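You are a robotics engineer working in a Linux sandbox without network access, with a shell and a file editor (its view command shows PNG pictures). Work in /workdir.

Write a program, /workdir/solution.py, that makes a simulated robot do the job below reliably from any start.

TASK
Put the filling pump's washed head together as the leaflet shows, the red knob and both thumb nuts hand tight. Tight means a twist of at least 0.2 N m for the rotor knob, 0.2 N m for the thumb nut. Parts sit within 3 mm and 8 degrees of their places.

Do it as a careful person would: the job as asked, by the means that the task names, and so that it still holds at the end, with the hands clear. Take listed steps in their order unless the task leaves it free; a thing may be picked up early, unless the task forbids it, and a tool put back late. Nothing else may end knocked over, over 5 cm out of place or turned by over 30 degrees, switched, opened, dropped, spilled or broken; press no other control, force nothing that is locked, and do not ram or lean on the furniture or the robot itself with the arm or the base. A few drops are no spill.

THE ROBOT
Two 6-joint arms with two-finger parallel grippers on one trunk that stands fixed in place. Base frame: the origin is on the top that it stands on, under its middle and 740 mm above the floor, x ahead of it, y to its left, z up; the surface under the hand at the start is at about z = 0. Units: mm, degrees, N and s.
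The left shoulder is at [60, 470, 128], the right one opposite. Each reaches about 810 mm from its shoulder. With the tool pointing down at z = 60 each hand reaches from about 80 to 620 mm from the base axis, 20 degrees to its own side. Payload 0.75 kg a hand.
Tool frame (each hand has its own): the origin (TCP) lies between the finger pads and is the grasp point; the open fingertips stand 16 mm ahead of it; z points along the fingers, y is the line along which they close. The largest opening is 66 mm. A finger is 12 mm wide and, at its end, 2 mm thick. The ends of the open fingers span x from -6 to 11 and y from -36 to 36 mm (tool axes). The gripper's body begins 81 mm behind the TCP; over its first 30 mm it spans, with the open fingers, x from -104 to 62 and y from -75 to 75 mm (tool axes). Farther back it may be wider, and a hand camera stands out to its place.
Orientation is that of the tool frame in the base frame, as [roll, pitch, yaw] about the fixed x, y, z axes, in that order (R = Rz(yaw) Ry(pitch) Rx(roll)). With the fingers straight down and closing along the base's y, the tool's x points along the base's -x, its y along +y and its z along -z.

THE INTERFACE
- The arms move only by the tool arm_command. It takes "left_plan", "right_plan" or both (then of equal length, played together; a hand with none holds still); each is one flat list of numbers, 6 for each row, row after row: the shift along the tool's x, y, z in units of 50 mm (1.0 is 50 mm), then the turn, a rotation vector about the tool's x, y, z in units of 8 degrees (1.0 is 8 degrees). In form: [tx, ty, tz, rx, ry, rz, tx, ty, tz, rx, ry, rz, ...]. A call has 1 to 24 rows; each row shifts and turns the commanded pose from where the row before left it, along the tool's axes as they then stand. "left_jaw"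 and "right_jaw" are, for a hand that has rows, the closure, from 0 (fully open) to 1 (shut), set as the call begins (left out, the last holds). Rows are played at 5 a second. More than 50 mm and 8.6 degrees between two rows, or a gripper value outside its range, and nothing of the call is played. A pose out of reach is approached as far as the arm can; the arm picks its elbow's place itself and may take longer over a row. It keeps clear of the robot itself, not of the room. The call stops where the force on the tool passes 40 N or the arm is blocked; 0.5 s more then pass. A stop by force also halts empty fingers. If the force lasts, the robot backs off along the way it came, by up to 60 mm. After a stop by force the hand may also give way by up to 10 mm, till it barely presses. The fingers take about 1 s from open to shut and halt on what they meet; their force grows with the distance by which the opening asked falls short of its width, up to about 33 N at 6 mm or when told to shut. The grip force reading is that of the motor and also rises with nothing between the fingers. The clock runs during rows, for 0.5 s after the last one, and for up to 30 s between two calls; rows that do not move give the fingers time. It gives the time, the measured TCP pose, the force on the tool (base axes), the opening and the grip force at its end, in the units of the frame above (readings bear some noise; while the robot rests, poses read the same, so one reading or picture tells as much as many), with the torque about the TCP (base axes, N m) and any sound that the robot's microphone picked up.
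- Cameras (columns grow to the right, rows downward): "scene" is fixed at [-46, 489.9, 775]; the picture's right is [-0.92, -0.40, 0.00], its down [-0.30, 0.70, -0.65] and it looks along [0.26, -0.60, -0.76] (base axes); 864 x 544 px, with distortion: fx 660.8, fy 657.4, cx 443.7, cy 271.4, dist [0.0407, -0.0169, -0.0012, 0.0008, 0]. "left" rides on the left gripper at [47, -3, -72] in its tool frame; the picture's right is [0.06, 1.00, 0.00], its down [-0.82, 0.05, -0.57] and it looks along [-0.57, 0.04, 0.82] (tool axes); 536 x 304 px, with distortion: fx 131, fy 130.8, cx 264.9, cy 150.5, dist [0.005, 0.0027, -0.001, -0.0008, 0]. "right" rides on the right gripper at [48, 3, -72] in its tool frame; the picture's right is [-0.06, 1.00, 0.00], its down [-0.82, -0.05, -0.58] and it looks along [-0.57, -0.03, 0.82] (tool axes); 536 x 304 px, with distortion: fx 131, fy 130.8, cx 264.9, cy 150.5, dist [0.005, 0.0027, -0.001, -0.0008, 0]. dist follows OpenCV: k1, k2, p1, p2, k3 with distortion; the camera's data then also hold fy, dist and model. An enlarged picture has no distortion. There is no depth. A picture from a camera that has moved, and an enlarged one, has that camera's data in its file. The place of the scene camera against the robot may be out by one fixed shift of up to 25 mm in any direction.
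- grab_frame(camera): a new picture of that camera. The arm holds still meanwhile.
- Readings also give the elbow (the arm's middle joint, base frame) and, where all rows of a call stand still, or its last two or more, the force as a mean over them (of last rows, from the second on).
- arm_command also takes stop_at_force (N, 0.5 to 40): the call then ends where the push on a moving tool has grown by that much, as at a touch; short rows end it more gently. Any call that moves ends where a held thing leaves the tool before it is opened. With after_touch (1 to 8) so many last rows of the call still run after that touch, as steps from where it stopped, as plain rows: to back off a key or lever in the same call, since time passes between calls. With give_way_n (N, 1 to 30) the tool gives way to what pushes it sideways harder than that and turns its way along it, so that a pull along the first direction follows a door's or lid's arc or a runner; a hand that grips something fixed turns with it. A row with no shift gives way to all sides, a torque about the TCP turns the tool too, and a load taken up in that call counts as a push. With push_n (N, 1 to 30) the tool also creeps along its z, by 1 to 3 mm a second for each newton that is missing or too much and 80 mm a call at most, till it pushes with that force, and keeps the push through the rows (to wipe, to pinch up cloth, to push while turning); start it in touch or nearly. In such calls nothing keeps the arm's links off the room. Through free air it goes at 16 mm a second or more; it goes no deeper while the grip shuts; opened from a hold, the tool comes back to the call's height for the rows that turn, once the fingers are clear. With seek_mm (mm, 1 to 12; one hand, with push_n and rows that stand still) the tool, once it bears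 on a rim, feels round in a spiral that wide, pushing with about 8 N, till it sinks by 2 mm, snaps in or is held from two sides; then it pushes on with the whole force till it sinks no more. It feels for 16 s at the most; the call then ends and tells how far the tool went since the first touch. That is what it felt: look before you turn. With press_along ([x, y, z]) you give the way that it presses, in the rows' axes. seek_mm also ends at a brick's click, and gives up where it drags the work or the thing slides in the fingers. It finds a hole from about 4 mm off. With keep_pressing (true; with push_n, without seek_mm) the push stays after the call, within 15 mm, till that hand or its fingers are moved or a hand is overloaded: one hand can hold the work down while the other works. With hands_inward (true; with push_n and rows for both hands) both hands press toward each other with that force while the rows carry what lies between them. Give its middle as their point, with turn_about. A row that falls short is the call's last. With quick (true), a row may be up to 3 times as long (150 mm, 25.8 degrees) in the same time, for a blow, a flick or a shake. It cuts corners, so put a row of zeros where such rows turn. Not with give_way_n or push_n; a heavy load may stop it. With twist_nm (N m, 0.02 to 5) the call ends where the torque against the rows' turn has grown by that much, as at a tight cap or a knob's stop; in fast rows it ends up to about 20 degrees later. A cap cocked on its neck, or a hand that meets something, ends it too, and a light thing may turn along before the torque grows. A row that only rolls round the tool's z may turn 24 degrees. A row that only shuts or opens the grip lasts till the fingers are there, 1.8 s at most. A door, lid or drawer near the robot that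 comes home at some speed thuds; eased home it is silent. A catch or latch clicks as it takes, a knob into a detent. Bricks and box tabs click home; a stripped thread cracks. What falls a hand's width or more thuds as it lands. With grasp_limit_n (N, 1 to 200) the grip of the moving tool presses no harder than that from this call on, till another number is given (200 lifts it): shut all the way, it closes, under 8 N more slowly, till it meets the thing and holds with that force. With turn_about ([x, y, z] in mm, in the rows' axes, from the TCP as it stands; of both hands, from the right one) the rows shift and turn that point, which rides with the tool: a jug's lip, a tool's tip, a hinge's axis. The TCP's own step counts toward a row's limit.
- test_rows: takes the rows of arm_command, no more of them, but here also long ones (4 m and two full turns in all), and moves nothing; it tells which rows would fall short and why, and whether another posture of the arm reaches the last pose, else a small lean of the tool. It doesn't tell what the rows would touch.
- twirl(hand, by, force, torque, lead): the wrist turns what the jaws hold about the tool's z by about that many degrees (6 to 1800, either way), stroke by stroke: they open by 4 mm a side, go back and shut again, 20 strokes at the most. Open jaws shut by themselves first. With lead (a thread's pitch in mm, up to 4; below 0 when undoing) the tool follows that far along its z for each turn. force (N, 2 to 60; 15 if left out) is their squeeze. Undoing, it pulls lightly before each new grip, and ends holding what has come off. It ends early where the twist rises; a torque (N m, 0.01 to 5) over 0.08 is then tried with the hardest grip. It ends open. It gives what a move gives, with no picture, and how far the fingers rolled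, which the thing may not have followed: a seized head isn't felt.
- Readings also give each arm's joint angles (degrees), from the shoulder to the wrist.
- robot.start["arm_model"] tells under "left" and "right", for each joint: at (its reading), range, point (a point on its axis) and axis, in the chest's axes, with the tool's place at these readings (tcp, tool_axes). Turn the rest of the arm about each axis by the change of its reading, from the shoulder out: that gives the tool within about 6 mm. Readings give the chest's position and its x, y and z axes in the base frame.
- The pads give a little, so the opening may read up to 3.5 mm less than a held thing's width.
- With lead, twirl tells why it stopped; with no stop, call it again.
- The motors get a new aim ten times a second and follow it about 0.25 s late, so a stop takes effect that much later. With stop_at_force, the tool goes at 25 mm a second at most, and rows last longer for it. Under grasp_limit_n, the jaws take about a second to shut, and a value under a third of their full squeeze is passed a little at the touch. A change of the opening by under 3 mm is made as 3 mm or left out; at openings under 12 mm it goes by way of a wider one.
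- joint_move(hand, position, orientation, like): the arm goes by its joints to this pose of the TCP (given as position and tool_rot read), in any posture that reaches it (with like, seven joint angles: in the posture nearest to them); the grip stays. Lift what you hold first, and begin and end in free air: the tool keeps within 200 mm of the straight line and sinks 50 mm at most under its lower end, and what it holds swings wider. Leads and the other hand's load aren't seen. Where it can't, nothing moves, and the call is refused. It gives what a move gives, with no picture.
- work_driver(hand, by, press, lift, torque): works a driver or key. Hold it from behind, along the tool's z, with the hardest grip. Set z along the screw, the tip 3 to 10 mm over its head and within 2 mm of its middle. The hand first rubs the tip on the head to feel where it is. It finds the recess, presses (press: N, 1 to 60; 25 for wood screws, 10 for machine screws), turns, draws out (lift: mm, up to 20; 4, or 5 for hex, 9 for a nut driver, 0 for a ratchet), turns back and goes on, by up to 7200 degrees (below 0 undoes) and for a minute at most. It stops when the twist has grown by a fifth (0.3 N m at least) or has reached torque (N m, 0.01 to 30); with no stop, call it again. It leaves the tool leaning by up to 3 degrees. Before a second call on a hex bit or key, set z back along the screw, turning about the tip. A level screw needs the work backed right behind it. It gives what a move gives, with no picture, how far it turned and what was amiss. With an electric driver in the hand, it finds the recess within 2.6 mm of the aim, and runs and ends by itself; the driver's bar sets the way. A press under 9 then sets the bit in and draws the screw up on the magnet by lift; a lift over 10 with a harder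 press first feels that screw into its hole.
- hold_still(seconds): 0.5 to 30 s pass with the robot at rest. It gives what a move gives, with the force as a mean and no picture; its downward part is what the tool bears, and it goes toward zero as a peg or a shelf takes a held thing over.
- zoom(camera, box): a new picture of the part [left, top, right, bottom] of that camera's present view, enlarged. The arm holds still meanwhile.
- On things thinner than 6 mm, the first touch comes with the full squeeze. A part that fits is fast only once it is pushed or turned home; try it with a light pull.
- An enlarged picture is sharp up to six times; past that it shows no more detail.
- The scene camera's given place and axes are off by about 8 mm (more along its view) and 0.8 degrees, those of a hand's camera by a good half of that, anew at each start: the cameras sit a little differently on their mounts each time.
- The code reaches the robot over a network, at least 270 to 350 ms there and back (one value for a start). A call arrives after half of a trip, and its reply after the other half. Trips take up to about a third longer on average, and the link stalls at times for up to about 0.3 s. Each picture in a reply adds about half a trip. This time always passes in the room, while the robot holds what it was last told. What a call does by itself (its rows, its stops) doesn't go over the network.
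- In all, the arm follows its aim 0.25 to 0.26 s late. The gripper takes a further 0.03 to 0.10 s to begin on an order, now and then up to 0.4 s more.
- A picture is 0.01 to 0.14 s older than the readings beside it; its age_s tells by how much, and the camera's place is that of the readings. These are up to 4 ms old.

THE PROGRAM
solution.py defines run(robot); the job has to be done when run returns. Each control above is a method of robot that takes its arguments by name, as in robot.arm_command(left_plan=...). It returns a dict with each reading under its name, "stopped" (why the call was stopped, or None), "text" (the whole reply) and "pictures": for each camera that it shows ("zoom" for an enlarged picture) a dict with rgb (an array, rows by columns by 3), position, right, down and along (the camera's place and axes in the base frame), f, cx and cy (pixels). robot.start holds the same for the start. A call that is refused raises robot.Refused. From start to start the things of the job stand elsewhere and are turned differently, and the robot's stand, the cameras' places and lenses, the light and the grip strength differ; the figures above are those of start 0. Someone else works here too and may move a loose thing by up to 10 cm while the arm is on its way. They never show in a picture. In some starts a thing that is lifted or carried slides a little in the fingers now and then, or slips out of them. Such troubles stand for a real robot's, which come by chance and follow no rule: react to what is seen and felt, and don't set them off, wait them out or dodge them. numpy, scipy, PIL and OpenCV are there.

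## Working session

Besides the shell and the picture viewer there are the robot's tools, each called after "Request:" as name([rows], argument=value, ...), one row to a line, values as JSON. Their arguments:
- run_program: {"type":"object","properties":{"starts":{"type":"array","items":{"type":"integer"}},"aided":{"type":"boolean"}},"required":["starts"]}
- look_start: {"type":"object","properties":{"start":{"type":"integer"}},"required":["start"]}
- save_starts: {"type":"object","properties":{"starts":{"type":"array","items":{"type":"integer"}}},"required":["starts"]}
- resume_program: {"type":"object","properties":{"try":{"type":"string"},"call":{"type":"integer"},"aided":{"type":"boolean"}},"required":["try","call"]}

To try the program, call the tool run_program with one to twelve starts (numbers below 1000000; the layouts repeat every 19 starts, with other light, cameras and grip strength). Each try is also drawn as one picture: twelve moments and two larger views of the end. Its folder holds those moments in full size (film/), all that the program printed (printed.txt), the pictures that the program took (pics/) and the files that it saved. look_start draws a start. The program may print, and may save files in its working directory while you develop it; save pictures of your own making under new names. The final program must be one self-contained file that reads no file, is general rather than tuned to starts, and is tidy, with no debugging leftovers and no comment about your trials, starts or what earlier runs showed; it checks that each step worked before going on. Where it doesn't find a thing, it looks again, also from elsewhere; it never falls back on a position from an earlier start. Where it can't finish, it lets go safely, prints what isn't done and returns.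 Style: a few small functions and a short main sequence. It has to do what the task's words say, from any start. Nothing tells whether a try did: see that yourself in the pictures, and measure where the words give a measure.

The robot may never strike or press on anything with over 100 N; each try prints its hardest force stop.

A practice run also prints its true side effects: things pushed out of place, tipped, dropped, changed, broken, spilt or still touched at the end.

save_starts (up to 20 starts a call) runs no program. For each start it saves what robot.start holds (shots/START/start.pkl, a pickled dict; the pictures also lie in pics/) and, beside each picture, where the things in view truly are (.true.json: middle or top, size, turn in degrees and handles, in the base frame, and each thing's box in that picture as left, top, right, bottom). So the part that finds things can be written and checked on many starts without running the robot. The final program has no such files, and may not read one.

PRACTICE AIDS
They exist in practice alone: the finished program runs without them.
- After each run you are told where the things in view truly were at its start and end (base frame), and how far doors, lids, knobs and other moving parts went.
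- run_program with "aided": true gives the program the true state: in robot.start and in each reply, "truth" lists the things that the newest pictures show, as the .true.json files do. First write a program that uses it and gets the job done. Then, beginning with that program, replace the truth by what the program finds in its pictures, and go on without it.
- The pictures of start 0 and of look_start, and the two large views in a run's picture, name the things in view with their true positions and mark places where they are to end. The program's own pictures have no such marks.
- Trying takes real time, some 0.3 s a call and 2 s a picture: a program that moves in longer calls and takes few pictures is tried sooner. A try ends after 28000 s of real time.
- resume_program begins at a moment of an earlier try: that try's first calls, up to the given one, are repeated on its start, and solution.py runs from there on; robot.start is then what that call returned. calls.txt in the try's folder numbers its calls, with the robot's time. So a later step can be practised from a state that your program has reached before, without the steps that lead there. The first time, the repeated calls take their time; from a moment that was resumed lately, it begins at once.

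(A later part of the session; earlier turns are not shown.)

```bash
cd /workdir; ls; ls dev; wc -l solution.py dev/p*.py
```

```text
dev
pics
runs
shots
solution.py
start0
bak21
bak25
bak26
bak27
bak28
bak37
bak38
build.sh
dims.py
e1.py
e10.py
e11.py
e2.py
e3.py
e4.py
e5.py
e6.py
e7.py
e8.py
e9.py
e_drop.py
e_rec.py
errs.py
errs2.py
even.py
even2.py
fing.py
fitmodel.py
fitmodel2.py
flip.py
geo.py
grips.py
hand.py
hook.py
hub.py
hub2.py
insp.py
insp2.py
key.sh
kin.py
leaf.py
lean.py
lib0.py
main.py
mont.py
off.py
p1_geo.py
p2_arm.py
p3_parts.py
p4_find.py
p5_search.py
p6_plan.py
p7_cell.py
p8_work.py
pumpfit.py
reinsp.py
reinsp2.py
rotyaw.py
slips.py
strip.py
sub.py
sum.sh
t1.py
t10.py
t11.py
t12.py
t13.py
t14.py
t2.py
t3.py
t4.py
t5.py
t6.py
t7.py
t8.py
t9.py
t9b.py
t9c.py
twists.py
wide.py
  1393 solution.py
   349 dev/p1_geo.py
   206 dev/p2_arm.py
    93 dev/p3_parts.py
    81 dev/p4_find.py
    73 dev/p5_search.py
   118 dev/p6_plan.py
   132 dev/p7_cell.py
   341 dev/p8_work.py
    27 dev/pumpfit.py
  2813 total
```

```bash
cd /workdir/dev; cat p8_work.py
```

```text
# ---------------------------------------------------------------- taking a part

def clearings(arm, thing, obstacles):
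    """Where a part can lie on the bare table with its top toward the arm, each with a cost for the lack of room.

    They keep close to the board and the pump: farther out, things may lie that haven't been looked for."""
    spots = np.array([(x, y, 3) for x in range(110, 400, 25) for y in range(-40, 320, 25)])
    gaps = [(model, model.distance(carry(inv(X), spots))) for model, X in obstacles]
    room = np.min([gap + 30 * (model is BOARD) for model, gap in gaps], 0)
    room *= np.min([gap for model, gap in gaps if model in (BOARD, BODY)], 0) < 45
    lying = pose(UP * thing.kind.width / 2) @ about("y", -90) @ pose(-thing.kind.model.middle)
    return [(20 - room[i] / 10, pose(spots[i] * [1, 1, 0], UP * (heading(arm, spots[i]) + yaw)) @ lying)
            for i in np.argsort(-room)[:4] for yaw in (-30, 0, 30)]


def choose(cell, thing, loyalty=0):
    """Plan to fit a part at once if that goes well; else to stand it on the pump, or to lay it where there is room.

    A grasp that the hand is poised for costs less by the loyalty; one that has failed costs more."""
    def bias(arm, T):
        return 12 * sum(close(T, failed) for failed in cell.failed) - loyalty * close(arm.tool, above(T, 30))

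    kind, obstacles = thing.kind, cell.obstacles(but=thing)
    seats = [(0, cell.pump @ cell.spot(kind) @ about("z", yaw)) for yaw in kind.fits]
    take_to = partial(best_plan, cell.arms, thing, obstacles, bias)
    plans = [take_to(seats, kind.entry - kind.seat + HOVER, lambda lean: (lean / 15) ** 2 if lean <= 30 else np.inf)]
    plans[0].final = True
    if plans[0].cost > 6 and len(kind.fits) > 1:
        free = [at for at in LEDGE if kind is not NUT or at[1] < 0]
        ledges = [(6, cell.pump @ pose(at, UP * yaw)) for at in free for yaw in ANY[::2]]
        plans.append(take_to(ledges, 20, lambda lean: 0 if lean < 75 else np.inf))
    if min(plan.cost for plan in plans) > 25 and tilt_of(thing.pose) > 60:
        plans.append(take_to(clearings(cell.arms[1], thing, obstacles), 20, lambda lean: 0))
    plan = min(plans, key=lambda p: p.cost)
    if not plan.arm:
        cell.lose(thing)
        raise Trouble(f"the {kind.name} is out of reach")
    cell.chosen = plan.tool
    return plan


def approach(cell, thing):
    """Hover over a part, and look and plan again until the plan holds."""
    plan = choose(cell, thing)
    for loyalty in (1, 4, 12, 30):
        cell.use(plan.arm).travel(above(plan.tool, 30), thing.kind.width + SPARE)
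        seen = inspect(plan.arm, thing, cell.solids(but=thing), 15)
        if seen.score < 0.43:
            cell.lose(thing)
            raise Trouble(f"the {thing.kind.name} isn't where it was")
        thing.pose = seen.pose
        plan = choose(cell, thing, loyalty)
        if close(plan.arm.tool, above(plan.tool, 30)):
            return plan
    raise Trouble(f"no steady way to grip the {thing.kind.name}")


class Load:
    """A part in a hand, from its pick-up until it is let go."""

    def __init__(self, cell, thing, plan):
        self.cell, self.thing, self.kind, self.plan, self.arm = cell, thing, thing.kind, plan, plan.arm
        self.held = inv(plan.grasp.tool)

    @property
    def pose(self):
        return self.arm.tool @ self.held

    def caught(self):
        return abs(self.arm.gap + 1 - self.kind.width) < 3.5

    def pick(self):
        arm, T = self.arm, self.plan.tool
        arm.move(above(T, 25), above(T, 14), step=6, gap=self.kind.width + SPARE)
        arm.move(above(T, 6), step=4)
        arm.settle(T, 1.5, 2, 3)
        self.held = inv(arm.tool) @ self.plan.start
        self.held[1, 3] -= carry(self.held, self.kind.hold)[1]
        arm.grip(0)
        if not self.caught():
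            raise Trouble(f"the {self.kind.name} wasn't caught")
        self.cell.loose.remove(self.thing)
        arm.rise(35)
        self.look()

    def look(self):
        """Measure how the part lies in the fingers; if it isn't plainly as it was, it is looked for more widely."""
        kind, fits = self.kind, []
        view = self.arm.look(carry(self.pose, kind.model.points), 6)
        for slides, leans in [((-3, 0, 3), (-8, 0, 8)), (range(-9, 10, 3), range(-40, 41, 10))]:
            guesses = [self.arm.tool @ moved(self.held, UP * z, (0, lean, 0), carry(self.held, kind.hold))
                       for z in slides for lean in leans]
            if not fits or fits[0][1] < 0.55:
                fits += match(view, kind.model, guesses, max(slides) + 3, 0.4, [], (4, 4, 8, 8), keep=5)
        X, score = max(fits, key=lambda fit: fit[1])
        if score < 0.35 or not self.caught():
            raise Trouble(f"the {kind.name} isn't seen in the hand")
        self.held = inv(self.arm.tool) @ X

    def set_down(self, goal):
        self.arm.travel(moved(goal, UP * 20) @ inv(self.held))
        with suppress(Trouble):
            self.look()
        for height in (10, 4, 0, -2):
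            if (self.pose - goal)[2, 3] > 0 and not self.arm.bears:
                self.arm.move(moved(goal, UP * height) @ inv(self.held), step=4)
        self.cell.loose.insert(0, Thing(self.kind, goal))
        self.let_go(35)

    def let_go(self, lift):
        self.arm.grip(max(self.arm.gap, self.kind.width) + 7)
        self.arm.rise(lift)
        self.arm.relax()

    def give_up(self):
        """Put the part back if it is still held; else remember where the hand lost it."""
        self.arm.relax()
        if self.thing in self.cell.loose:
            self.let_go(35)
        elif self.arm.gap > 5 and self.arm.reply[self.arm.side + "_grip_force"] > 5:
            self.set_down(self.plan.start)
        else:
            self.cell.last_seen[self.kind] = self.arm.tool[:3, 3]


# ---------------------------------------------------------------- putting a part on its guides

class Fitting:
    """A held part on its way onto its guides."""

    def __init__(self, load):
        self.load, self.kind, self.arm, self.cell = load, load.kind, load.arm, load.cell
        self.spot, self.entry = inv(load.cell.pump) @ load.plan.goal, self.kind.entry - self.kind.seat

    def tool_at(self, height):
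        return moved(self.cell.pump @ self.spot, UP * height) @ inv(self.load.held)

    @property
    def offset(self):
        """Where the part is from its seat."""
        return (self.load.pose - self.cell.pump @ self.spot)[:3, 3]

    @property
    def height(self):
        return self.offset[2]

    def look(self):
        """Measure the held part and the pump from one place."""
        self.load.look()
        self.cell.follow_pump(self.arm, [(self.kind.model, self.load.pose)], turn=0.02 if self.kind.broad else 1)
        if norm(turn_of(self.load.plan.grasp.tool @ self.load.held)) > 25 and self.kind.fits is not ANY:
            raise Trouble(f"the {self.kind.name} has slipped in the fingers")

    def line_up(self):
        self.arm.travel(self.tool_at(self.entry + HOVER))
        self.look()
        self.arm.move(self.tool_at(self.entry + 7), step=4)
        self.look()
        self.arm.settle(self.tool_at(self.entry + 4), 0.7, 2.5, 5)

    def lower(self, to):
        """Go down step by step. Tells whether the part got there without being held up."""
        aim = self.height
        with suppress(Trouble):
            while self.height > to + 1 and aim > to - 4:
                aim = max(aim - (4 if aim > self.entry - 6 or aim < to + 8 else 7), to - 4)
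                self.arm.move(self.tool_at(aim), step=10)
                if self.height > aim + 7 or norm(self.offset[:2]) > 3 or self.arm.bears:
                    break
        askew = max(norm(self.offset[:2]) - 1, 0) * self.kind.screwed  # then it may only lean on the thread's tip
        return self.height < to + 2.5 - 2 * askew

    def seek(self):
        """Feel round for the way in. That bends the arm, so a part that has sunk only a little is measured again."""
        self.arm.command(np.zeros((2, 6)), push_n=6, seek_mm=3, press_along=(-UP @ self.arm.tool[:3, :3]).tolist())
        self.arm.relax()
        if self.kind.screwed:
            self.look()

    def slide_on(self):
        """Slide the part home or, if it is screwed, onto the tip of its thread, and let go of it."""
        depth = self.entry - 3.8 if self.kind.screwed else 0
        for turn in (0, 2.5, -5):
            self.spot = self.spot @ about("z", turn * (self.kind is DISC))  # the rotor has some play on its shaft
            self.line_up()
            if self.lower(depth) or self.seek() or self.lower(depth):
                return self.load.let_go(self.entry - depth + 20)
            self.arm.rise(self.entry + HOVER - self.height)
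        raise Trouble(f"the {self.kind.name} doesn't go on")


def check(cell, kind, arm=None):
    """The next part of a kind, if it is seen on its guides: by a hand that is there already, or from two sides."""
    thread = (kind.entry - kind.seat) * kind.screwed
    for roll in [None] * bool(arm) + [40, -40]:
        middle = carry(cell.pump @ cell.spot(kind), kind.model.middle)
        if roll:
            arm = cell.handiest(middle)
            arm.travel(viewpoint(arm, middle, 100, 15, roll=roll))
        halfway = cell.spot(kind) @ pose(UP * thread / 2)
        cell.follow_pump(arm, [(kind.model, cell.pump @ halfway)], wide=bool(roll))
        meant = Thing(kind, cell.pump @ halfway)
        cell.loose = [thing for thing in cell.loose if not (thing.kind is kind and thing.overlaps(meant))]
        seen = refit(arm.look(meant.points, 8), meant, cell.solids(), 8)
        miss = inv(meant.pose) @ seen.pose
        if seen.score > 0.45 and norm(miss[:2, 3]) < 3 and abs(miss[2, 3]) < 3 + thread / 2 and norm(turn_of(miss)) < 7:
            return seen
    cell.loose[:0] = [seen] * bool(seen.score > 0.55)
    return None


def preview(cell, plan):
    """Measure the pump from straight above, with the empty hand turned as it will be when it brings the part."""
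    T = plan.goal @ plan.grasp.tool
    cell.use(plan.arm).travel(moved(T, carry(cell.pump, UP * 190) - T[:3, 3]), 30)
    for wide in (True, False):
        cell.follow_pump(plan.arm, wide=wide)


def put_on(cell, kind):
    """Fetch a part, changing the grip on it as often as needed, and put it on the pump. Gives the arm that did it."""
    for _ in range(5):
        thing = cell.find(kind)
        if kind.broad:
            preview(cell, choose(cell, thing))
        load = Load(cell, thing, approach(cell, thing))
        try:
            load.pick()
            if load.plan.final:
                Fitting(load).slide_on()
                return load.arm
            load.set_down(load.plan.goal)
        except Trouble:
            load.give_up()
            raise
    raise Trouble(f"no good grip on the {kind.name}")


# ---------------------------------------------------------------- screwing

STROKE = 160        # the wrist turns from minus to plus this angle
LIGHT, FIRM = 10, 200
ENOUGH, AMPLE = 0.27, 0.3  # N m as read; both leave room for the wrist's own friction


def over(arm, thing):
    """The tool's pose at the start of a stroke: upright, unless the arm has to lean it a little to reach."""
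    for lean in range(7):
        T = viewpoint(arm, carry(thing.pose, thing.kind.hold), 16 - thing.kind.depth, lean)
        if joints(arm.shoulder, T)[2] > 23:
            break
    return T @ about("z", -STROKE - joints(arm.shoulder, T)[5])


def regrip(arm, thing):
    """Open, turn the wrist back and centre the fingers on a part that sits on its thread."""
    arm.grip(thing.kind.width + SPARE)
    arm.move(moved(arm.tool, UP * max(thing.points[:, 2].max() + 18 - arm.tool[2, 3], 0)))
    arm.roll(-STROKE)
    seen = refit(arm.look(thing.points, 10), thing, [], 10)
    if seen.score < 0.35:
        raise Trouble(f"the {thing.kind.name} isn't seen on its thread")
    thing.pose = pose(seen.pose[:3, 3])
    arm.move(moved(over(arm, thing), UP * 8), step=5)
    arm.settle(over(arm, thing), 1.3, 2, 4)


def squeeze(arm, thing, force):
    arm.grip(0, force)
    if abs(arm.gap + 1 - thing.kind.width) > 3.5:
        raise Trouble(f"the {thing.kind.name} isn't on its thread")


def tighten(arm):
    """Turn on until the twist is ample or the stroke ends. Gives the greatest twist."""
    twists = [0]
    if not arm.roll(STROKE - 40, 7, twist_nm=0.2):
        while max(twists) < AMPLE and len(twists) < 7 and arm.aim[5] < STROKE:
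            arm.roll(arm.aim[5] + 5)
            twists.append(arm.twist)
    return max(twists)


def screw_home(cell, thing):
    """Run a part down with a light grip, then tighten it until a fresh, firm grip finds it tight and seated."""
    arm = cell.handiest(thing.middle)
    arm.travel(moved(over(arm, thing), UP * 25), thing.kind.width + SPARE)
    near_seat, tight = False, 0
    for _ in range(20):
        regrip(arm, thing)
        left = thing.pose[2, 3] - thing.kind.seat
        near_seat = left < (3.5 if near_seat else 2)
        squeeze(arm, thing, FIRM if near_seat else LIGHT)
        if near_seat:
            tight = tight + 1 if tighten(arm) > ENOUGH else 0
        else:
            near_seat = not arm.roll(STROKE, twist_nm=0.1)
        if tight == 2:
            break
    arm.grip(thing.kind.width + SPARE)
    arm.rise(35)
    if tight < 2:
        raise Trouble(f"the {thing.kind.name} isn't tight")


# ---------------------------------------------------------------- the job

def fit(cell, kind):
    """Put the next part in its place, trying again when something goes wrong."""
    cell.failed = []
    for attempt in range(8):
        try:
            thing = attempt and check(cell, kind) or check(cell, kind, put_on(cell, kind))
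            if not thing:
                cell.last_seen[kind] = cell.pump[:3, 3]
                raise Trouble(f"the {kind.name} doesn't sit in its place")
            if kind.screwed:
                screw_home(cell, thing)
            cell.fitted.append(Thing(kind, cell.spot(kind)))
            return
        except Trouble as trouble:
            print(f"trying again: {trouble}")
            cell.failed.append(cell.chosen)
            cell.clear_hands()
    raise Trouble(f"the {kind.name} couldn't be fitted")


def run(robot):
    cell = Cell(robot)
    try:
        cell.find_pump()
        cell.find_board()
        cell.survey()
        for kind in SEQUENCE:
            fit(cell, kind)
    except (Trouble, robot.Refused) as trouble:
        print(f"{trouble}; not done:", ", ".join(kind.name for kind in SEQUENCE[len(cell.fitted):]))
    with suppress(Trouble, robot.Refused):
        cell.clear_hands()
        for arm in cell.arms:
            arm.park()
```

```bash
cd /workdir/dev; cat p7_cell.py
```

```text
# ---------------------------------------------------------------- the table as the robot knows it

TILES = [(x, y, 3) for x in range(-110, 550, 70) for y in range(-420, 421, 70)]
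LEDGE = [(x, y, DECK) for x in (-55, 0, 55) for y in (-57, 57)]  # where a part can be stood on the pump
OUTLOOKS = [(x, y) for y in (-215, 215) for x in (350, 270, 190, 115)]
MORE_OUTLOOKS = [(350, 0), (260, 0), (170, 0)] + [(x, side * y) for side in (1, -1) for x, y in
                                                  ((35, 215), (-45, 215), (330, 400), (230, 400))]
LEANS = [pose(turn=29 * T[:3, 0]) for T in rests(ANY[::3])]
POSSIBLE, LIKELY, SURE = 0.5, 0.56, 0.64  # shares of a part's edges that the pictures show


class Cell:
    def __init__(self, robot):
        self.robot, self.arms = robot, [Arm(robot, "right"), Arm(robot, "left")]
        self.pump, self.leaflet, self.board, self.loose, self.fitted = None, [], [], [], []
        self.last_seen = {}  # for each kind, where one was last lost sight of
        self.chosen, self.failed = pose(), []  # the tool's pose in the latest grasp, and in those that came to nothing

    def head(self):
        """The pump's posts and what has been fitted to them, in the pump's frame."""
        return [(POSTS, pose())] + [thing.solid for thing in self.fitted]

    def spot(self, kind):
        """Where on the pump the next part of this kind goes."""
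        count = sum(thing.kind is kind for thing in self.fitted)
        return pose((*{ROLLER: PINS, NUT: STUDS}.get(kind, [(0, 0)])[count], kind.seat))

    def solids(self, but=None):
        built = [(model, self.pump @ X) for model, X in [(BODY, pose())] + self.head()]
        return built + self.board + [thing.solid for thing in self.loose if thing is not but]

    def obstacles(self, but):
        return self.solids(but) + self.leaflet + [(STANDS, pose())]

    def use(self, arm):
        """Get the other arm out of this one's way."""
        for other in self.arms:
            if other is not arm:
                other.park()
        return arm

    def handiest(self, point):
        """The arm that reaches a point with ease; if both do, the one that is down there already."""
        costs = [max(norm((point - arm.shoulder)[:2]), 520) - (arm.tool[2, 3] < 185) for arm in self.arms]
        return self.use(self.arms[np.argmin(costs)])

    def clear_hands(self):
        """Open and lift any hand that is down among the things."""
        for arm in self.arms:
            arm.relax()
            if arm.tool[2, 3] < TRAVEL_HEIGHT - 40:
                with suppress(Trouble):
                    arm.grip(min(arm.gap + 8, 66))
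                    arm.rise(40)

    def find_pump(self):
        for arm in self.arms:
            arm.relax()
            arm.find_fingers()
            arm.park()
        view = overview(self.robot)
        for guess, _ in locate_pump(view)[:3]:
            with suppress(Trouble):
                self.pump = calibrate(self.arms, guess)
                view.camera[:3, 3] += carry(self.pump, PUMP.middle) - carry(guess, PUMP.middle)
                self.leaflet = locate_leaflet(view)
                return
        raise Trouble("the pump wasn't found")

    def follow_pump(self, arm, blockers=(), wide=False, turn=1.0):
        """Measure the pump afresh, since it slides when it is pushed; its yaw may change by about that turn."""
        reach, guesses = (36, spread(self.pump, yaws=range(-9, 10, 3))) if wide else (12, [self.pump])
        view, head = arm.look(carry(self.pump, POSTS.points), reach * 2 / 3), Group(self.head())
        X, score = match(view, head, guesses, reach, 0.6, blockers, (3, 0.05, 0.05, turn), keep=12)[0]
        if score > 0.33 and len(view.contour(head, X, blockers)[0]) > 90:
            self.pump = X

    def find_board(self):
        arm = self.use(self.arms[1])
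        arm.travel(pose((215, 215, 270)) @ DOWN)
        view = arm.look([(60, 50, 0), (60, 380, 0), (440, 215, 0)])
        guesses = spread(pose((250, 215, 0)), range(-105, 106, 30), yaws=range(-18, 19, 3))
        X, score = match(view, BOARD, guesses, 17, 2.0, self.solids(), (9, 1, 0.2, 3), keep=12)[0]
        self.board = [(BOARD, pose((*X[:2, 3], 0), UP * turn_of(X)[2]))] * bool(score > 0.35)

    def scan(self, x, y, kinds, found, leaning=False):
        """Add to found the parts of these kinds that a hand sees from high over that place, each seen twice."""
        arm = self.use(self.arms[int(y >= 0)])
        arm.travel(pose((x, y, TRAVEL_HEIGHT)) @ DOWN, 66)
        view = arm.look([(x - 100, y - 180, 10), (x - 100, y + 180, 10), (x + 70, y, 10)], 2)
        fitted = [Thing(thing.kind, self.pump @ thing.pose) for thing in self.fitted]
        head = [(side, 10, min(thing.middle[2] + 5, 110)) for thing in fitted[-1:] for side in (-30, 30)]
        spots = np.vstack([TILES, carry(self.pump, LEDGE + [(-45, 0, DECK), (45, 0, DECK)] + head)])
        for kind in kinds:
            sure = [thing for thing in fitted + self.loose + found if thing.kind is kind and thing.score > SURE]
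            turns = [lean @ T for lean in LEANS for T in kind.rests] if leaning else kind.rests
            finds = search(view, kind, turns, spots, [(BODY, self.pump)] + self.leaflet)
            for thing in sift(finds, sure, SEQUENCE + KINDS, 0.42):
                if not any(map(thing.overlaps, self.loose + sure)):
                    seen = inspect(arm, thing, [], 8)
                    failures = sum(norm(T[:3, 3] - seen.middle) < 20 for T in self.failed)
                    score = 0.35 * thing.score + 0.65 * seen.score - 0.02 * failures
                    found.append(Thing(kind, moved(seen.pose, UP * max(-seen.bottom, 0)), score))

    def survey(self):
        found = []
        for x, y in OUTLOOKS:
            self.scan(x, y, KINDS, found)
        self.loose = sift(found, [], SEQUENCE, LIKELY)

    def find(self, kind):
        """A loose part of this kind; if none is known, it is looked for, first where it was lost, then as leaning."""
        found, wanted = [], SEQUENCE[len(self.fitted):]
        best = np.add(self.last_seen.get(kind, (200, 200))[:2], (30, 0))
        outlooks = sorted(OUTLOOKS + MORE_OUTLOOKS, key=lambda at: norm((at - best) * (1.5, 1)))
        for leaning in (False, True):
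            for x, y in outlooks[:6] if leaning else outlooks:
                if not any(thing.kind is kind for thing in self.loose):
                    self.scan(x, y, [kind], found, leaning)
                    self.loose = sift(found, self.loose, wanted, SURE)
            self.loose = sift(found, self.loose, [kind], POSSIBLE)
        for thing in self.loose:
            if thing.kind is kind:
                return thing
        raise Trouble(f"no {kind.name} was found")

    def lose(self, thing):
        self.loose.remove(thing)
        self.last_seen[thing.kind] = thing.middle
        self.failed.append(pose(thing.middle))
```

```bash
cd /workdir/dev; cat p1_geo.py
```

```text
"""Puts the filling pump's head together: rotor, four rollers, disc, knob, track, cover, two thumb nuts.

Things are found by fitting the edges of simple solid models to enlarged pictures. Each arm is first
calibrated on its own fingers and on the pump. Poses are 4x4 matrices; units are mm and degrees.
"""
from contextlib import suppress
from dataclasses import dataclass, replace
from functools import lru_cache, partial
from itertools import product

import cv2
import numpy as np
from numpy.lib.stride_tricks import sliding_window_view
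from scipy.linalg import eigvalsh
from scipy.optimize import least_squares
from scipy.spatial.transform import Rotation

inv, norm = np.linalg.inv, np.linalg.norm
UP = np.array([0.0, 0.0, 1.0])


class Trouble(Exception):
    """A step that did not work."""


# ---------------------------------------------------------------- poses

def pose(at=(0, 0, 0), turn=(0, 0, 0)):
    """A pose from a place and a rotation vector."""
    T = np.eye(4)
    T[:3, :3] = cv2.Rodrigues(np.radians(np.array(turn, float)))[0]
    T[:3, 3] = at
    return T


def about(axis, angle):
    return pose(turn=np.eye(3)["xyz".index(axis)] * angle)


def turn_of(T):
    return np.degrees(cv2.Rodrigues(np.ascontiguousarray(T[:3, :3]))[0][:, 0])


def tilt_of(T):
    return np.degrees(np.arccos(np.clip(T[2, 2], -1, 1)))


def carry(T, points):
    return np.asarray(points, float) @ T[:3, :3].T + T[:3, 3]


def moved(T, shift=(0, 0, 0), turn=(0, 0, 0), pivot=None):
    """T turned about a point (its own origin by default) and shifted, in the outer axes."""
    pivot = T[:3, 3] if pivot is None else np.asarray(pivot)
    return pose(pivot + shift, turn) @ pose(-pivot) @ T


def close(A, B):
    return norm((A - B)[:3, 3]) < 25 and norm(turn_of(inv(A) @ B)) < 25


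def swing(a, b):
    """The shortest rotation vector that takes direction a to direction b."""
    axis = np.cross(a, b)
    return np.degrees(np.arctan2(norm(axis), a @ b)) * axis / (norm(axis) + 1e-12)


def wrap(angle, period=360):
    return (angle + period / 2) % period - period / 2


DOWN = about("y", 180)


# ---------------------------------------------------------------- solid models

def box(hx, hy, r=0.01, x=0, y=0, bevel=0):
    return (x, y, hx, hy, r, bevel)


def disc(r, x=0, y=0, bevel=0):
    return (x, y, r, r, r, bevel)


def outside(shape, p):
    """Signed distance of points from a rounded rectangle."""
    x, y, hx, hy, r, _ = shape
    a, b = np.abs(p[..., 0] - x) - hx + r, np.abs(p[..., 1] - y) - hy + r
    return np.hypot(np.maximum(a, 0), np.maximum(b, 0)) + np.minimum(np.maximum(a, b), 0) - r


def section(loops, p, under_top=9.0):
    """Signed distance of points from an outline with holes, whose top edges may be bevelled."""
    d = outside(loops[0], p) + np.maximum(loops[0][5] - under_top, 0)
    for hole in loops[1:]:
        d = np.maximum(d, np.maximum(hole[5] - under_top, 0) - outside(hole, p))
    return d


def rim(shape, step):
    """Points round a rounded rectangle, and the outward normals there."""
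    x, y, hx, hy, r, _ = shape
    a = (np.arange(4)[:, None] + np.linspace(0, 1, 17)).ravel() * np.pi / 2
    n = np.c_[np.cos(a), np.sin(a)]
    p = np.repeat([[1, 1], [-1, 1], [-1, -1], [1, -1]], 17, 0) * [hx - r, hy - r] + r * n + [x, y]
    ring = np.c_[p, n][np.arange(69) % 68]
    s = np.r_[0, np.cumsum(norm(np.diff(ring[:, :2], axis=0), axis=1))]
    count = max(16, round(s[-1] / step))
    out = np.stack([np.interp((np.arange(count) + 0.5) * s[-1] / count, s, c) for c in ring.T], 1)
    return out[:, :2], out[:, 2:]


class Model:
    """A thing made of upright prisms, each given as (bottom, top, outline, holes...)."""

    def __init__(self, solids, step=1.5):
        self.solids, self.walls, rims = solids, [], []
        for z0, z1, *loops in solids:
            for k, shape in enumerate(loops):
                p, n = rim(shape, step)
                keep = np.abs(section(loops, p)) < 0.1
                p, n, bevel = p[keep], n[keep], shape[5]
                for z, out in [(z0, 0), (z1 - bevel, 0)] + [(z1, bevel if k else -bevel)] * (bevel > 0):
                    rims.append(np.c_[p + out * n, np.full(len(p), z), -n[:, 1], n[:, 0], np.zeros(len(p))])
            if z1 - z0 > 3:
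                heights = np.linspace(z0 + 0.7, z1 - 0.7 - loops[0][5], int((z1 - z0) / step) + 1)
                self.walls.append((loops[0], heights))
        self.rims = np.vstack(rims)
        self.points = self.rims[:, :3]
        self.middle = (self.points.min(0) + self.points.max(0)) / 2
        self.radius = norm(self.points - self.middle, axis=1).max()

    def distance(self, p):
        """Roughly how far points lie outside the thing."""
        return np.min([np.maximum(section(loops, p), np.maximum(z0 - p[..., 2], p[..., 2] - z1))
                       for z0, z1, *loops in self.solids], 0)

    def edges(self, eye):
        """Points and directions of the rims, and of the walls' outlines as seen from eye."""
        out = [self.rims]
        for (x, y, hx, hy, r, _), z in self.walls:
            corners = np.array([[1, 1], [-1, 1], [-1, -1], [1, -1]]) * [hx - r, hy - r] + [x, y]
            if r > 0.9:
                d = eye[:2] - corners
                toward = np.arctan2(d[:, 1], d[:, 0])
                off = wrap(toward - toward[0], 2 * np.pi)
                ends = [off.argmin(), off.argmax()]
                a = toward[ends] + np.arccos(np.minimum(r / (norm(d[ends], axis=1) + 1e-9), 1)) * [1, -1]
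                corners = corners[ends] + r * np.c_[np.cos(a), np.sin(a)]
            line = np.zeros((len(corners), len(z), 6))
            line[..., :2], line[..., 2], line[..., 5] = corners[:, None], z, 1
            out.append(line.reshape(-1, 6))
        return np.vstack(out)

    def hides(self, points, eye):
        """Which of the points the thing hides from eye (all in its own frame)."""
        hidden = np.zeros(len(points), bool)
        ray = eye - points
        ray = ray / norm(ray, axis=1)[:, None] + 1e-9
        for z0, z1, *loops in self.solids:
            x, y, hx, hy = loops[0][:4]
            a, b = ([x - hx, y - hy, z0] - points) / ray, ([x + hx, y + hy, z1] - points) / ray
            enter, leave = np.maximum(np.minimum(a, b).max(1), 0.3), np.maximum(a, b).min(1)
            i = np.flatnonzero((leave > enter + 0.05) & ~hidden)
            if len(i):
                t = enter[i, None] + (leave - enter)[i, None] * np.linspace(0.02, 0.98, 9)
                p = points[i, None] + t[..., None] * ray[i, None]
                hidden[i] = (section(loops, p, z1 - p[..., 2]) < -0.12).any(1)
        return hidden


class Group:
    """Several models, each at its own pose, that are fitted as one."""

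    def __init__(self, members):
        self.members = members
        self.points = np.vstack([carry(X, model.points) for model, X in members])
        self.middle = (self.points.min(0) + self.points.max(0)) / 2

    def edges(self, eye):
        parts = [(model.edges(carry(inv(X), eye)), X) for model, X in self.members]
        return np.vstack([np.c_[carry(X, e[:, :3]), e[:, 3:] @ X[:3, :3].T] for e, X in parts])

    def hides(self, points, eye):
        return np.any([model.hides(carry(inv(X), points), carry(inv(X), eye)) for model, X in self.members], 0)


class Fingers:
    """The outline of both fingers as the hand's camera sees it, in the tool's frame."""
    OUTLINE = np.array([[18, 125, -35], [18, 25.2, -35], [15.2, 18.25, -20], [8.5, 1.6, 16], [8.5, 0, 16],
                        [-1.4, 0, 16], [-14.6, 3.6, -20], [-33, 8.6, -70], [-33, 125, -70]])
    middle = np.array([0, 0, 16])

    def __init__(self, gap):
        self.outlines = [(self.OUTLINE + [0, gap / 2, 0]) * [1, side, 1] for side in (1, -1)]

    def edges(self, eye):
        t = np.linspace(0.05, 0.95, 20)[:, None]
        return np.vstack([np.c_[a + t * (b - a), np.tile((b - a) / norm(b - a), (len(t), 1))]
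                          for line in self.outlines for a, b in line[[[2, 3], [4, 5], [5, 6]]]])

    def hides(self, points, eye):
        return np.zeros(len(points), bool)


# ---------------------------------------------------------------- fitting models to pictures

FAINT = 0.012  # the change of log brightness per pixel at which an edge begins to count


def sample(image, pixels, mode=cv2.INTER_LINEAR):
    return cv2.remap(image, pixels.astype(np.float32), None, mode)


def camera_of(picture):
    T = pose(picture["position"])
    T[:3, :3] = Rotation.from_matrix(np.array([picture[k] for k in ("right", "down", "along")]).T).as_matrix()
    return T


class View:
    """An enlarged picture, with the pose of its camera."""

    def __init__(self, picture, camera):
        self.rgb, self.camera, self.maps = picture["rgb"], camera, {}
        self.f, self.centre = picture["f"], np.array([picture["cx"], picture["cy"]])
        self.tone = cv2.GaussianBlur(np.log(self.rgb.astype(np.float32) + 30), (0, 0), 0.8)
        self.free = np.zeros(self.rgb.shape[:2], np.uint8)
        self.free[3:-3, 3:-3] = 1

    def pixel(self, points):
        p = (points - self.camera[:3, 3]) @ self.camera[:3, :3]
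        return self.f * p[..., :2] / np.maximum(p[..., 2:], 1) + self.centre

    def scale(self, point):
        """Pixels to the millimetre at that point."""
        return self.f / max((point - self.camera[:3, 3]) @ self.camera[:3, 2], 1)

    def shift(self, point, pixels):
        """The step that moves a point by so many pixels: a level one, unless the camera sees it from the side."""
        old = point - self.camera[:3, 3]
        new = old + self.camera[:3, :2] @ pixels / self.scale(point)
        return new * (old[2] / new[2] if new[2] < -0.3 * norm(new) else 1) - old

    def shows(self, points):
        return sample(self.free, self.pixel(points).reshape(1, -1, 2), cv2.INTER_NEAREST)[0] > 0

    def blank(self, outline):
        corners = [np.int32(self.pixel(outline))]
        cv2.polylines(cv2.fillPoly(self.free, corners, 0), corners, True, 0, 9)

    def in_sight(self, points, blockers):
        """The numbers of the points that nothing hides."""
        i = np.flatnonzero(self.shows(points))
        for model, X in blockers:
            i = i[~model.hides(carry(inv(X), points[i]), carry(inv(X), self.camera[:3, 3]))]
        return i

    def contour(self, model, X, blockers=()):
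        """The edge points of a thing at X that should be in sight, with their pixels and normals."""
        edges = model.edges(carry(inv(X), self.camera[:3, 3]))
        P = carry(X, edges[:, :3])
        i = self.in_sight(P, [(model, X), *blockers])
        cells = self.pixel(P[i]) // max(self.scale(carry(X, model.middle)), 2)
        i = i[np.unique(cells @ [1, 9999], return_index=True)[1]]
        uv = self.pixel(P[i])
        along = self.pixel(P[i] + edges[i, 3:] @ X[:3, :3].T * 0.1) - uv
        return edges[i, :3], uv, along[:, ::-1] * [1, -1] / (norm(along, axis=1)[:, None] + 1e-9)

    def peaks(self, uv, n, reach):
        """Offset and weight of each edge met within reach pixels across each contour point."""
        line = uv[:, None] + np.arange(-reach - 2, reach + 3)[:, None] * n[:, None]
        tone = sum(sample(self.tone, line + k * n[:, None, ::-1] * [1, -1]) for k in (-1.5, 0, 1.5)) / 3
        slope = norm(tone[:, 2:] - tone[:, :-2], axis=2) / 2 * sample(self.free, line[:, 1:-1], cv2.INTER_NEAREST)
        a, b, c = slope[:, :-2], slope[:, 1:-1], slope[:, 2:]
        at = np.arange(-reach, reach + 1) + np.clip((c - a) / (2 * (2 * b - a - c) + 1e-9), -0.5, 0.5)
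        return at, ((b >= a) & (b > c)) * b ** 2 / (b ** 2 + (2 * FAINT) ** 2)

    def edge_maps(self, shrink):
        """The picture's edges sorted into 12 directions, at a smaller scale and spread out a little."""
        if shrink not in self.maps:
            small = cv2.resize(self.tone, None, fx=1 / shrink, fy=1 / shrink, interpolation=cv2.INTER_AREA)
            gx, gy = (cv2.Scharr(small, cv2.CV_32F, *d) / 32 for d in ((1, 0), (0, 1)))
            xx, yy, xy = (gx * gx).sum(2), (gy * gy).sum(2), (gx * gy).sum(2)
            angle, power = np.arctan2(2 * xy, xx - yy), xx + yy
            power = power / (power + 0.5 * cv2.blur(power, (7, 7)) + FAINT ** 2)
            power *= cv2.resize(self.free, power.shape[::-1], interpolation=cv2.INTER_NEAREST)
            maps = np.stack([power * np.exp(5 * (np.cos(angle - k * np.pi / 6) - 1)) for k in range(12)])
            self.maps[shrink] = np.float32([cv2.GaussianBlur(m, (0, 0), 0.8) for m in maps - maps.mean(0)])
        return self.maps[shrink]


def refine(view, model, X, blockers, slack, reach):
    """Fit a thing's edges to the picture, within about slack (shift, height, tilt, yaw) of X.

    Gives its pose and the share of its edges that agree with the picture."""
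    prior, total = 1 / np.repeat(slack, [2, 1, 2, 1]) ** 2, np.zeros(6)
    for width in reach:
        P, uv, n = view.contour(model, X, blockers)
        if len(P) < 15:
            return X, 0.0
        at, weight = view.peaks(uv, n, width + 1)
        middle = carry(X, model.middle)
        J = np.stack([((view.pixel(carry(moved(X, d[:3], d[3:], middle), P)) - uv) * n).sum(1) / 0.05
                      for d in np.eye(6) * 0.05], 1)
        step, rows = np.zeros(6), np.arange(len(P))
        for sigma in np.geomspace(width * 0.6, max(width * 0.2, 0.7), 5):
            w = weight * np.exp(-0.5 * ((at - (J @ step)[:, None]) / sigma) ** 2)
            best = w.argmax(1)
            w = w[rows, best]
            A = J.T * w / (4 * sigma ** 2)
            step = np.linalg.solve(A @ J + np.diag(prior), A @ at[rows, best] - prior * total)
        X, total = moved(X, step[:3], step[3:], middle), total + step
    return X, w.sum() / (len(w) + 5)


def match(view, model, guesses, reach, grain=0.7, blockers=(), slack=(8, 8, 8, 8), keep=4, places=1):
    """Slide each guess over the picture by up to reach mm and refine the likeliest, which are to be spread over
    so many places. Gives the fits, best first."""
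    scale = np.median([view.scale(carry(X, model.middle)) for X in guesses])
    shrink = int(np.clip(round(scale * grain), 1, 12))
    r = min(int(reach * scale / shrink) + 1, 60)
    padded = np.pad(view.edge_maps(shrink), ((0, 0), (r, r + 1), (r, r + 1)))
    windows, found = sliding_window_view(padded, (2 * r + 1, 2 * r + 1), (1, 2)), []
    for X in guesses:
        _, uv, n = view.contour(model, X, blockers)
        if len(uv) < 15:
            continue
        u, v = ((uv + 0.5) / shrink).astype(int).T
        k = np.round(np.arctan2(n[:, 1], n[:, 0]) * 12 / np.pi).astype(int) % 12
        score, middle = windows[k, v, u].sum(0) / (len(k) + 20), carry(X, model.middle)
        for _ in range(places + 1):
            _, top, _, at = cv2.minMaxLoc(score)
            cv2.circle(score, at, 4 * places, -1, -1)
            found.append((top, X, middle, (np.array(at) - r) * shrink))
    fits, tried = [], []
    for _, X, middle, slide in sorted(found, key=lambda f: -f[0]):
        shift = view.shift(middle, slide)
        if len(tried) < keep and sum(norm(middle + shift - place) < 15 for place in tried) < keep / places:
            tried.append(middle + shift)
            fits.append(refine(view, model, moved(X, shift), blockers, slack, (3 * shrink + 2, 2 * shrink + 1, 4, 3)))
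    return sorted(fits, key=lambda f: -f[1]) or [(guesses[0], 0.0)]


def spread(X, shifts=(0,), heights=(0,), yaws=(0,), pivot=None):
    """Guesses round the pose X."""
    return [moved(X, (x, y, z), UP * yaw, pivot) for x, y, z, yaw in product(shifts, shifts, heights, yaws)]
```

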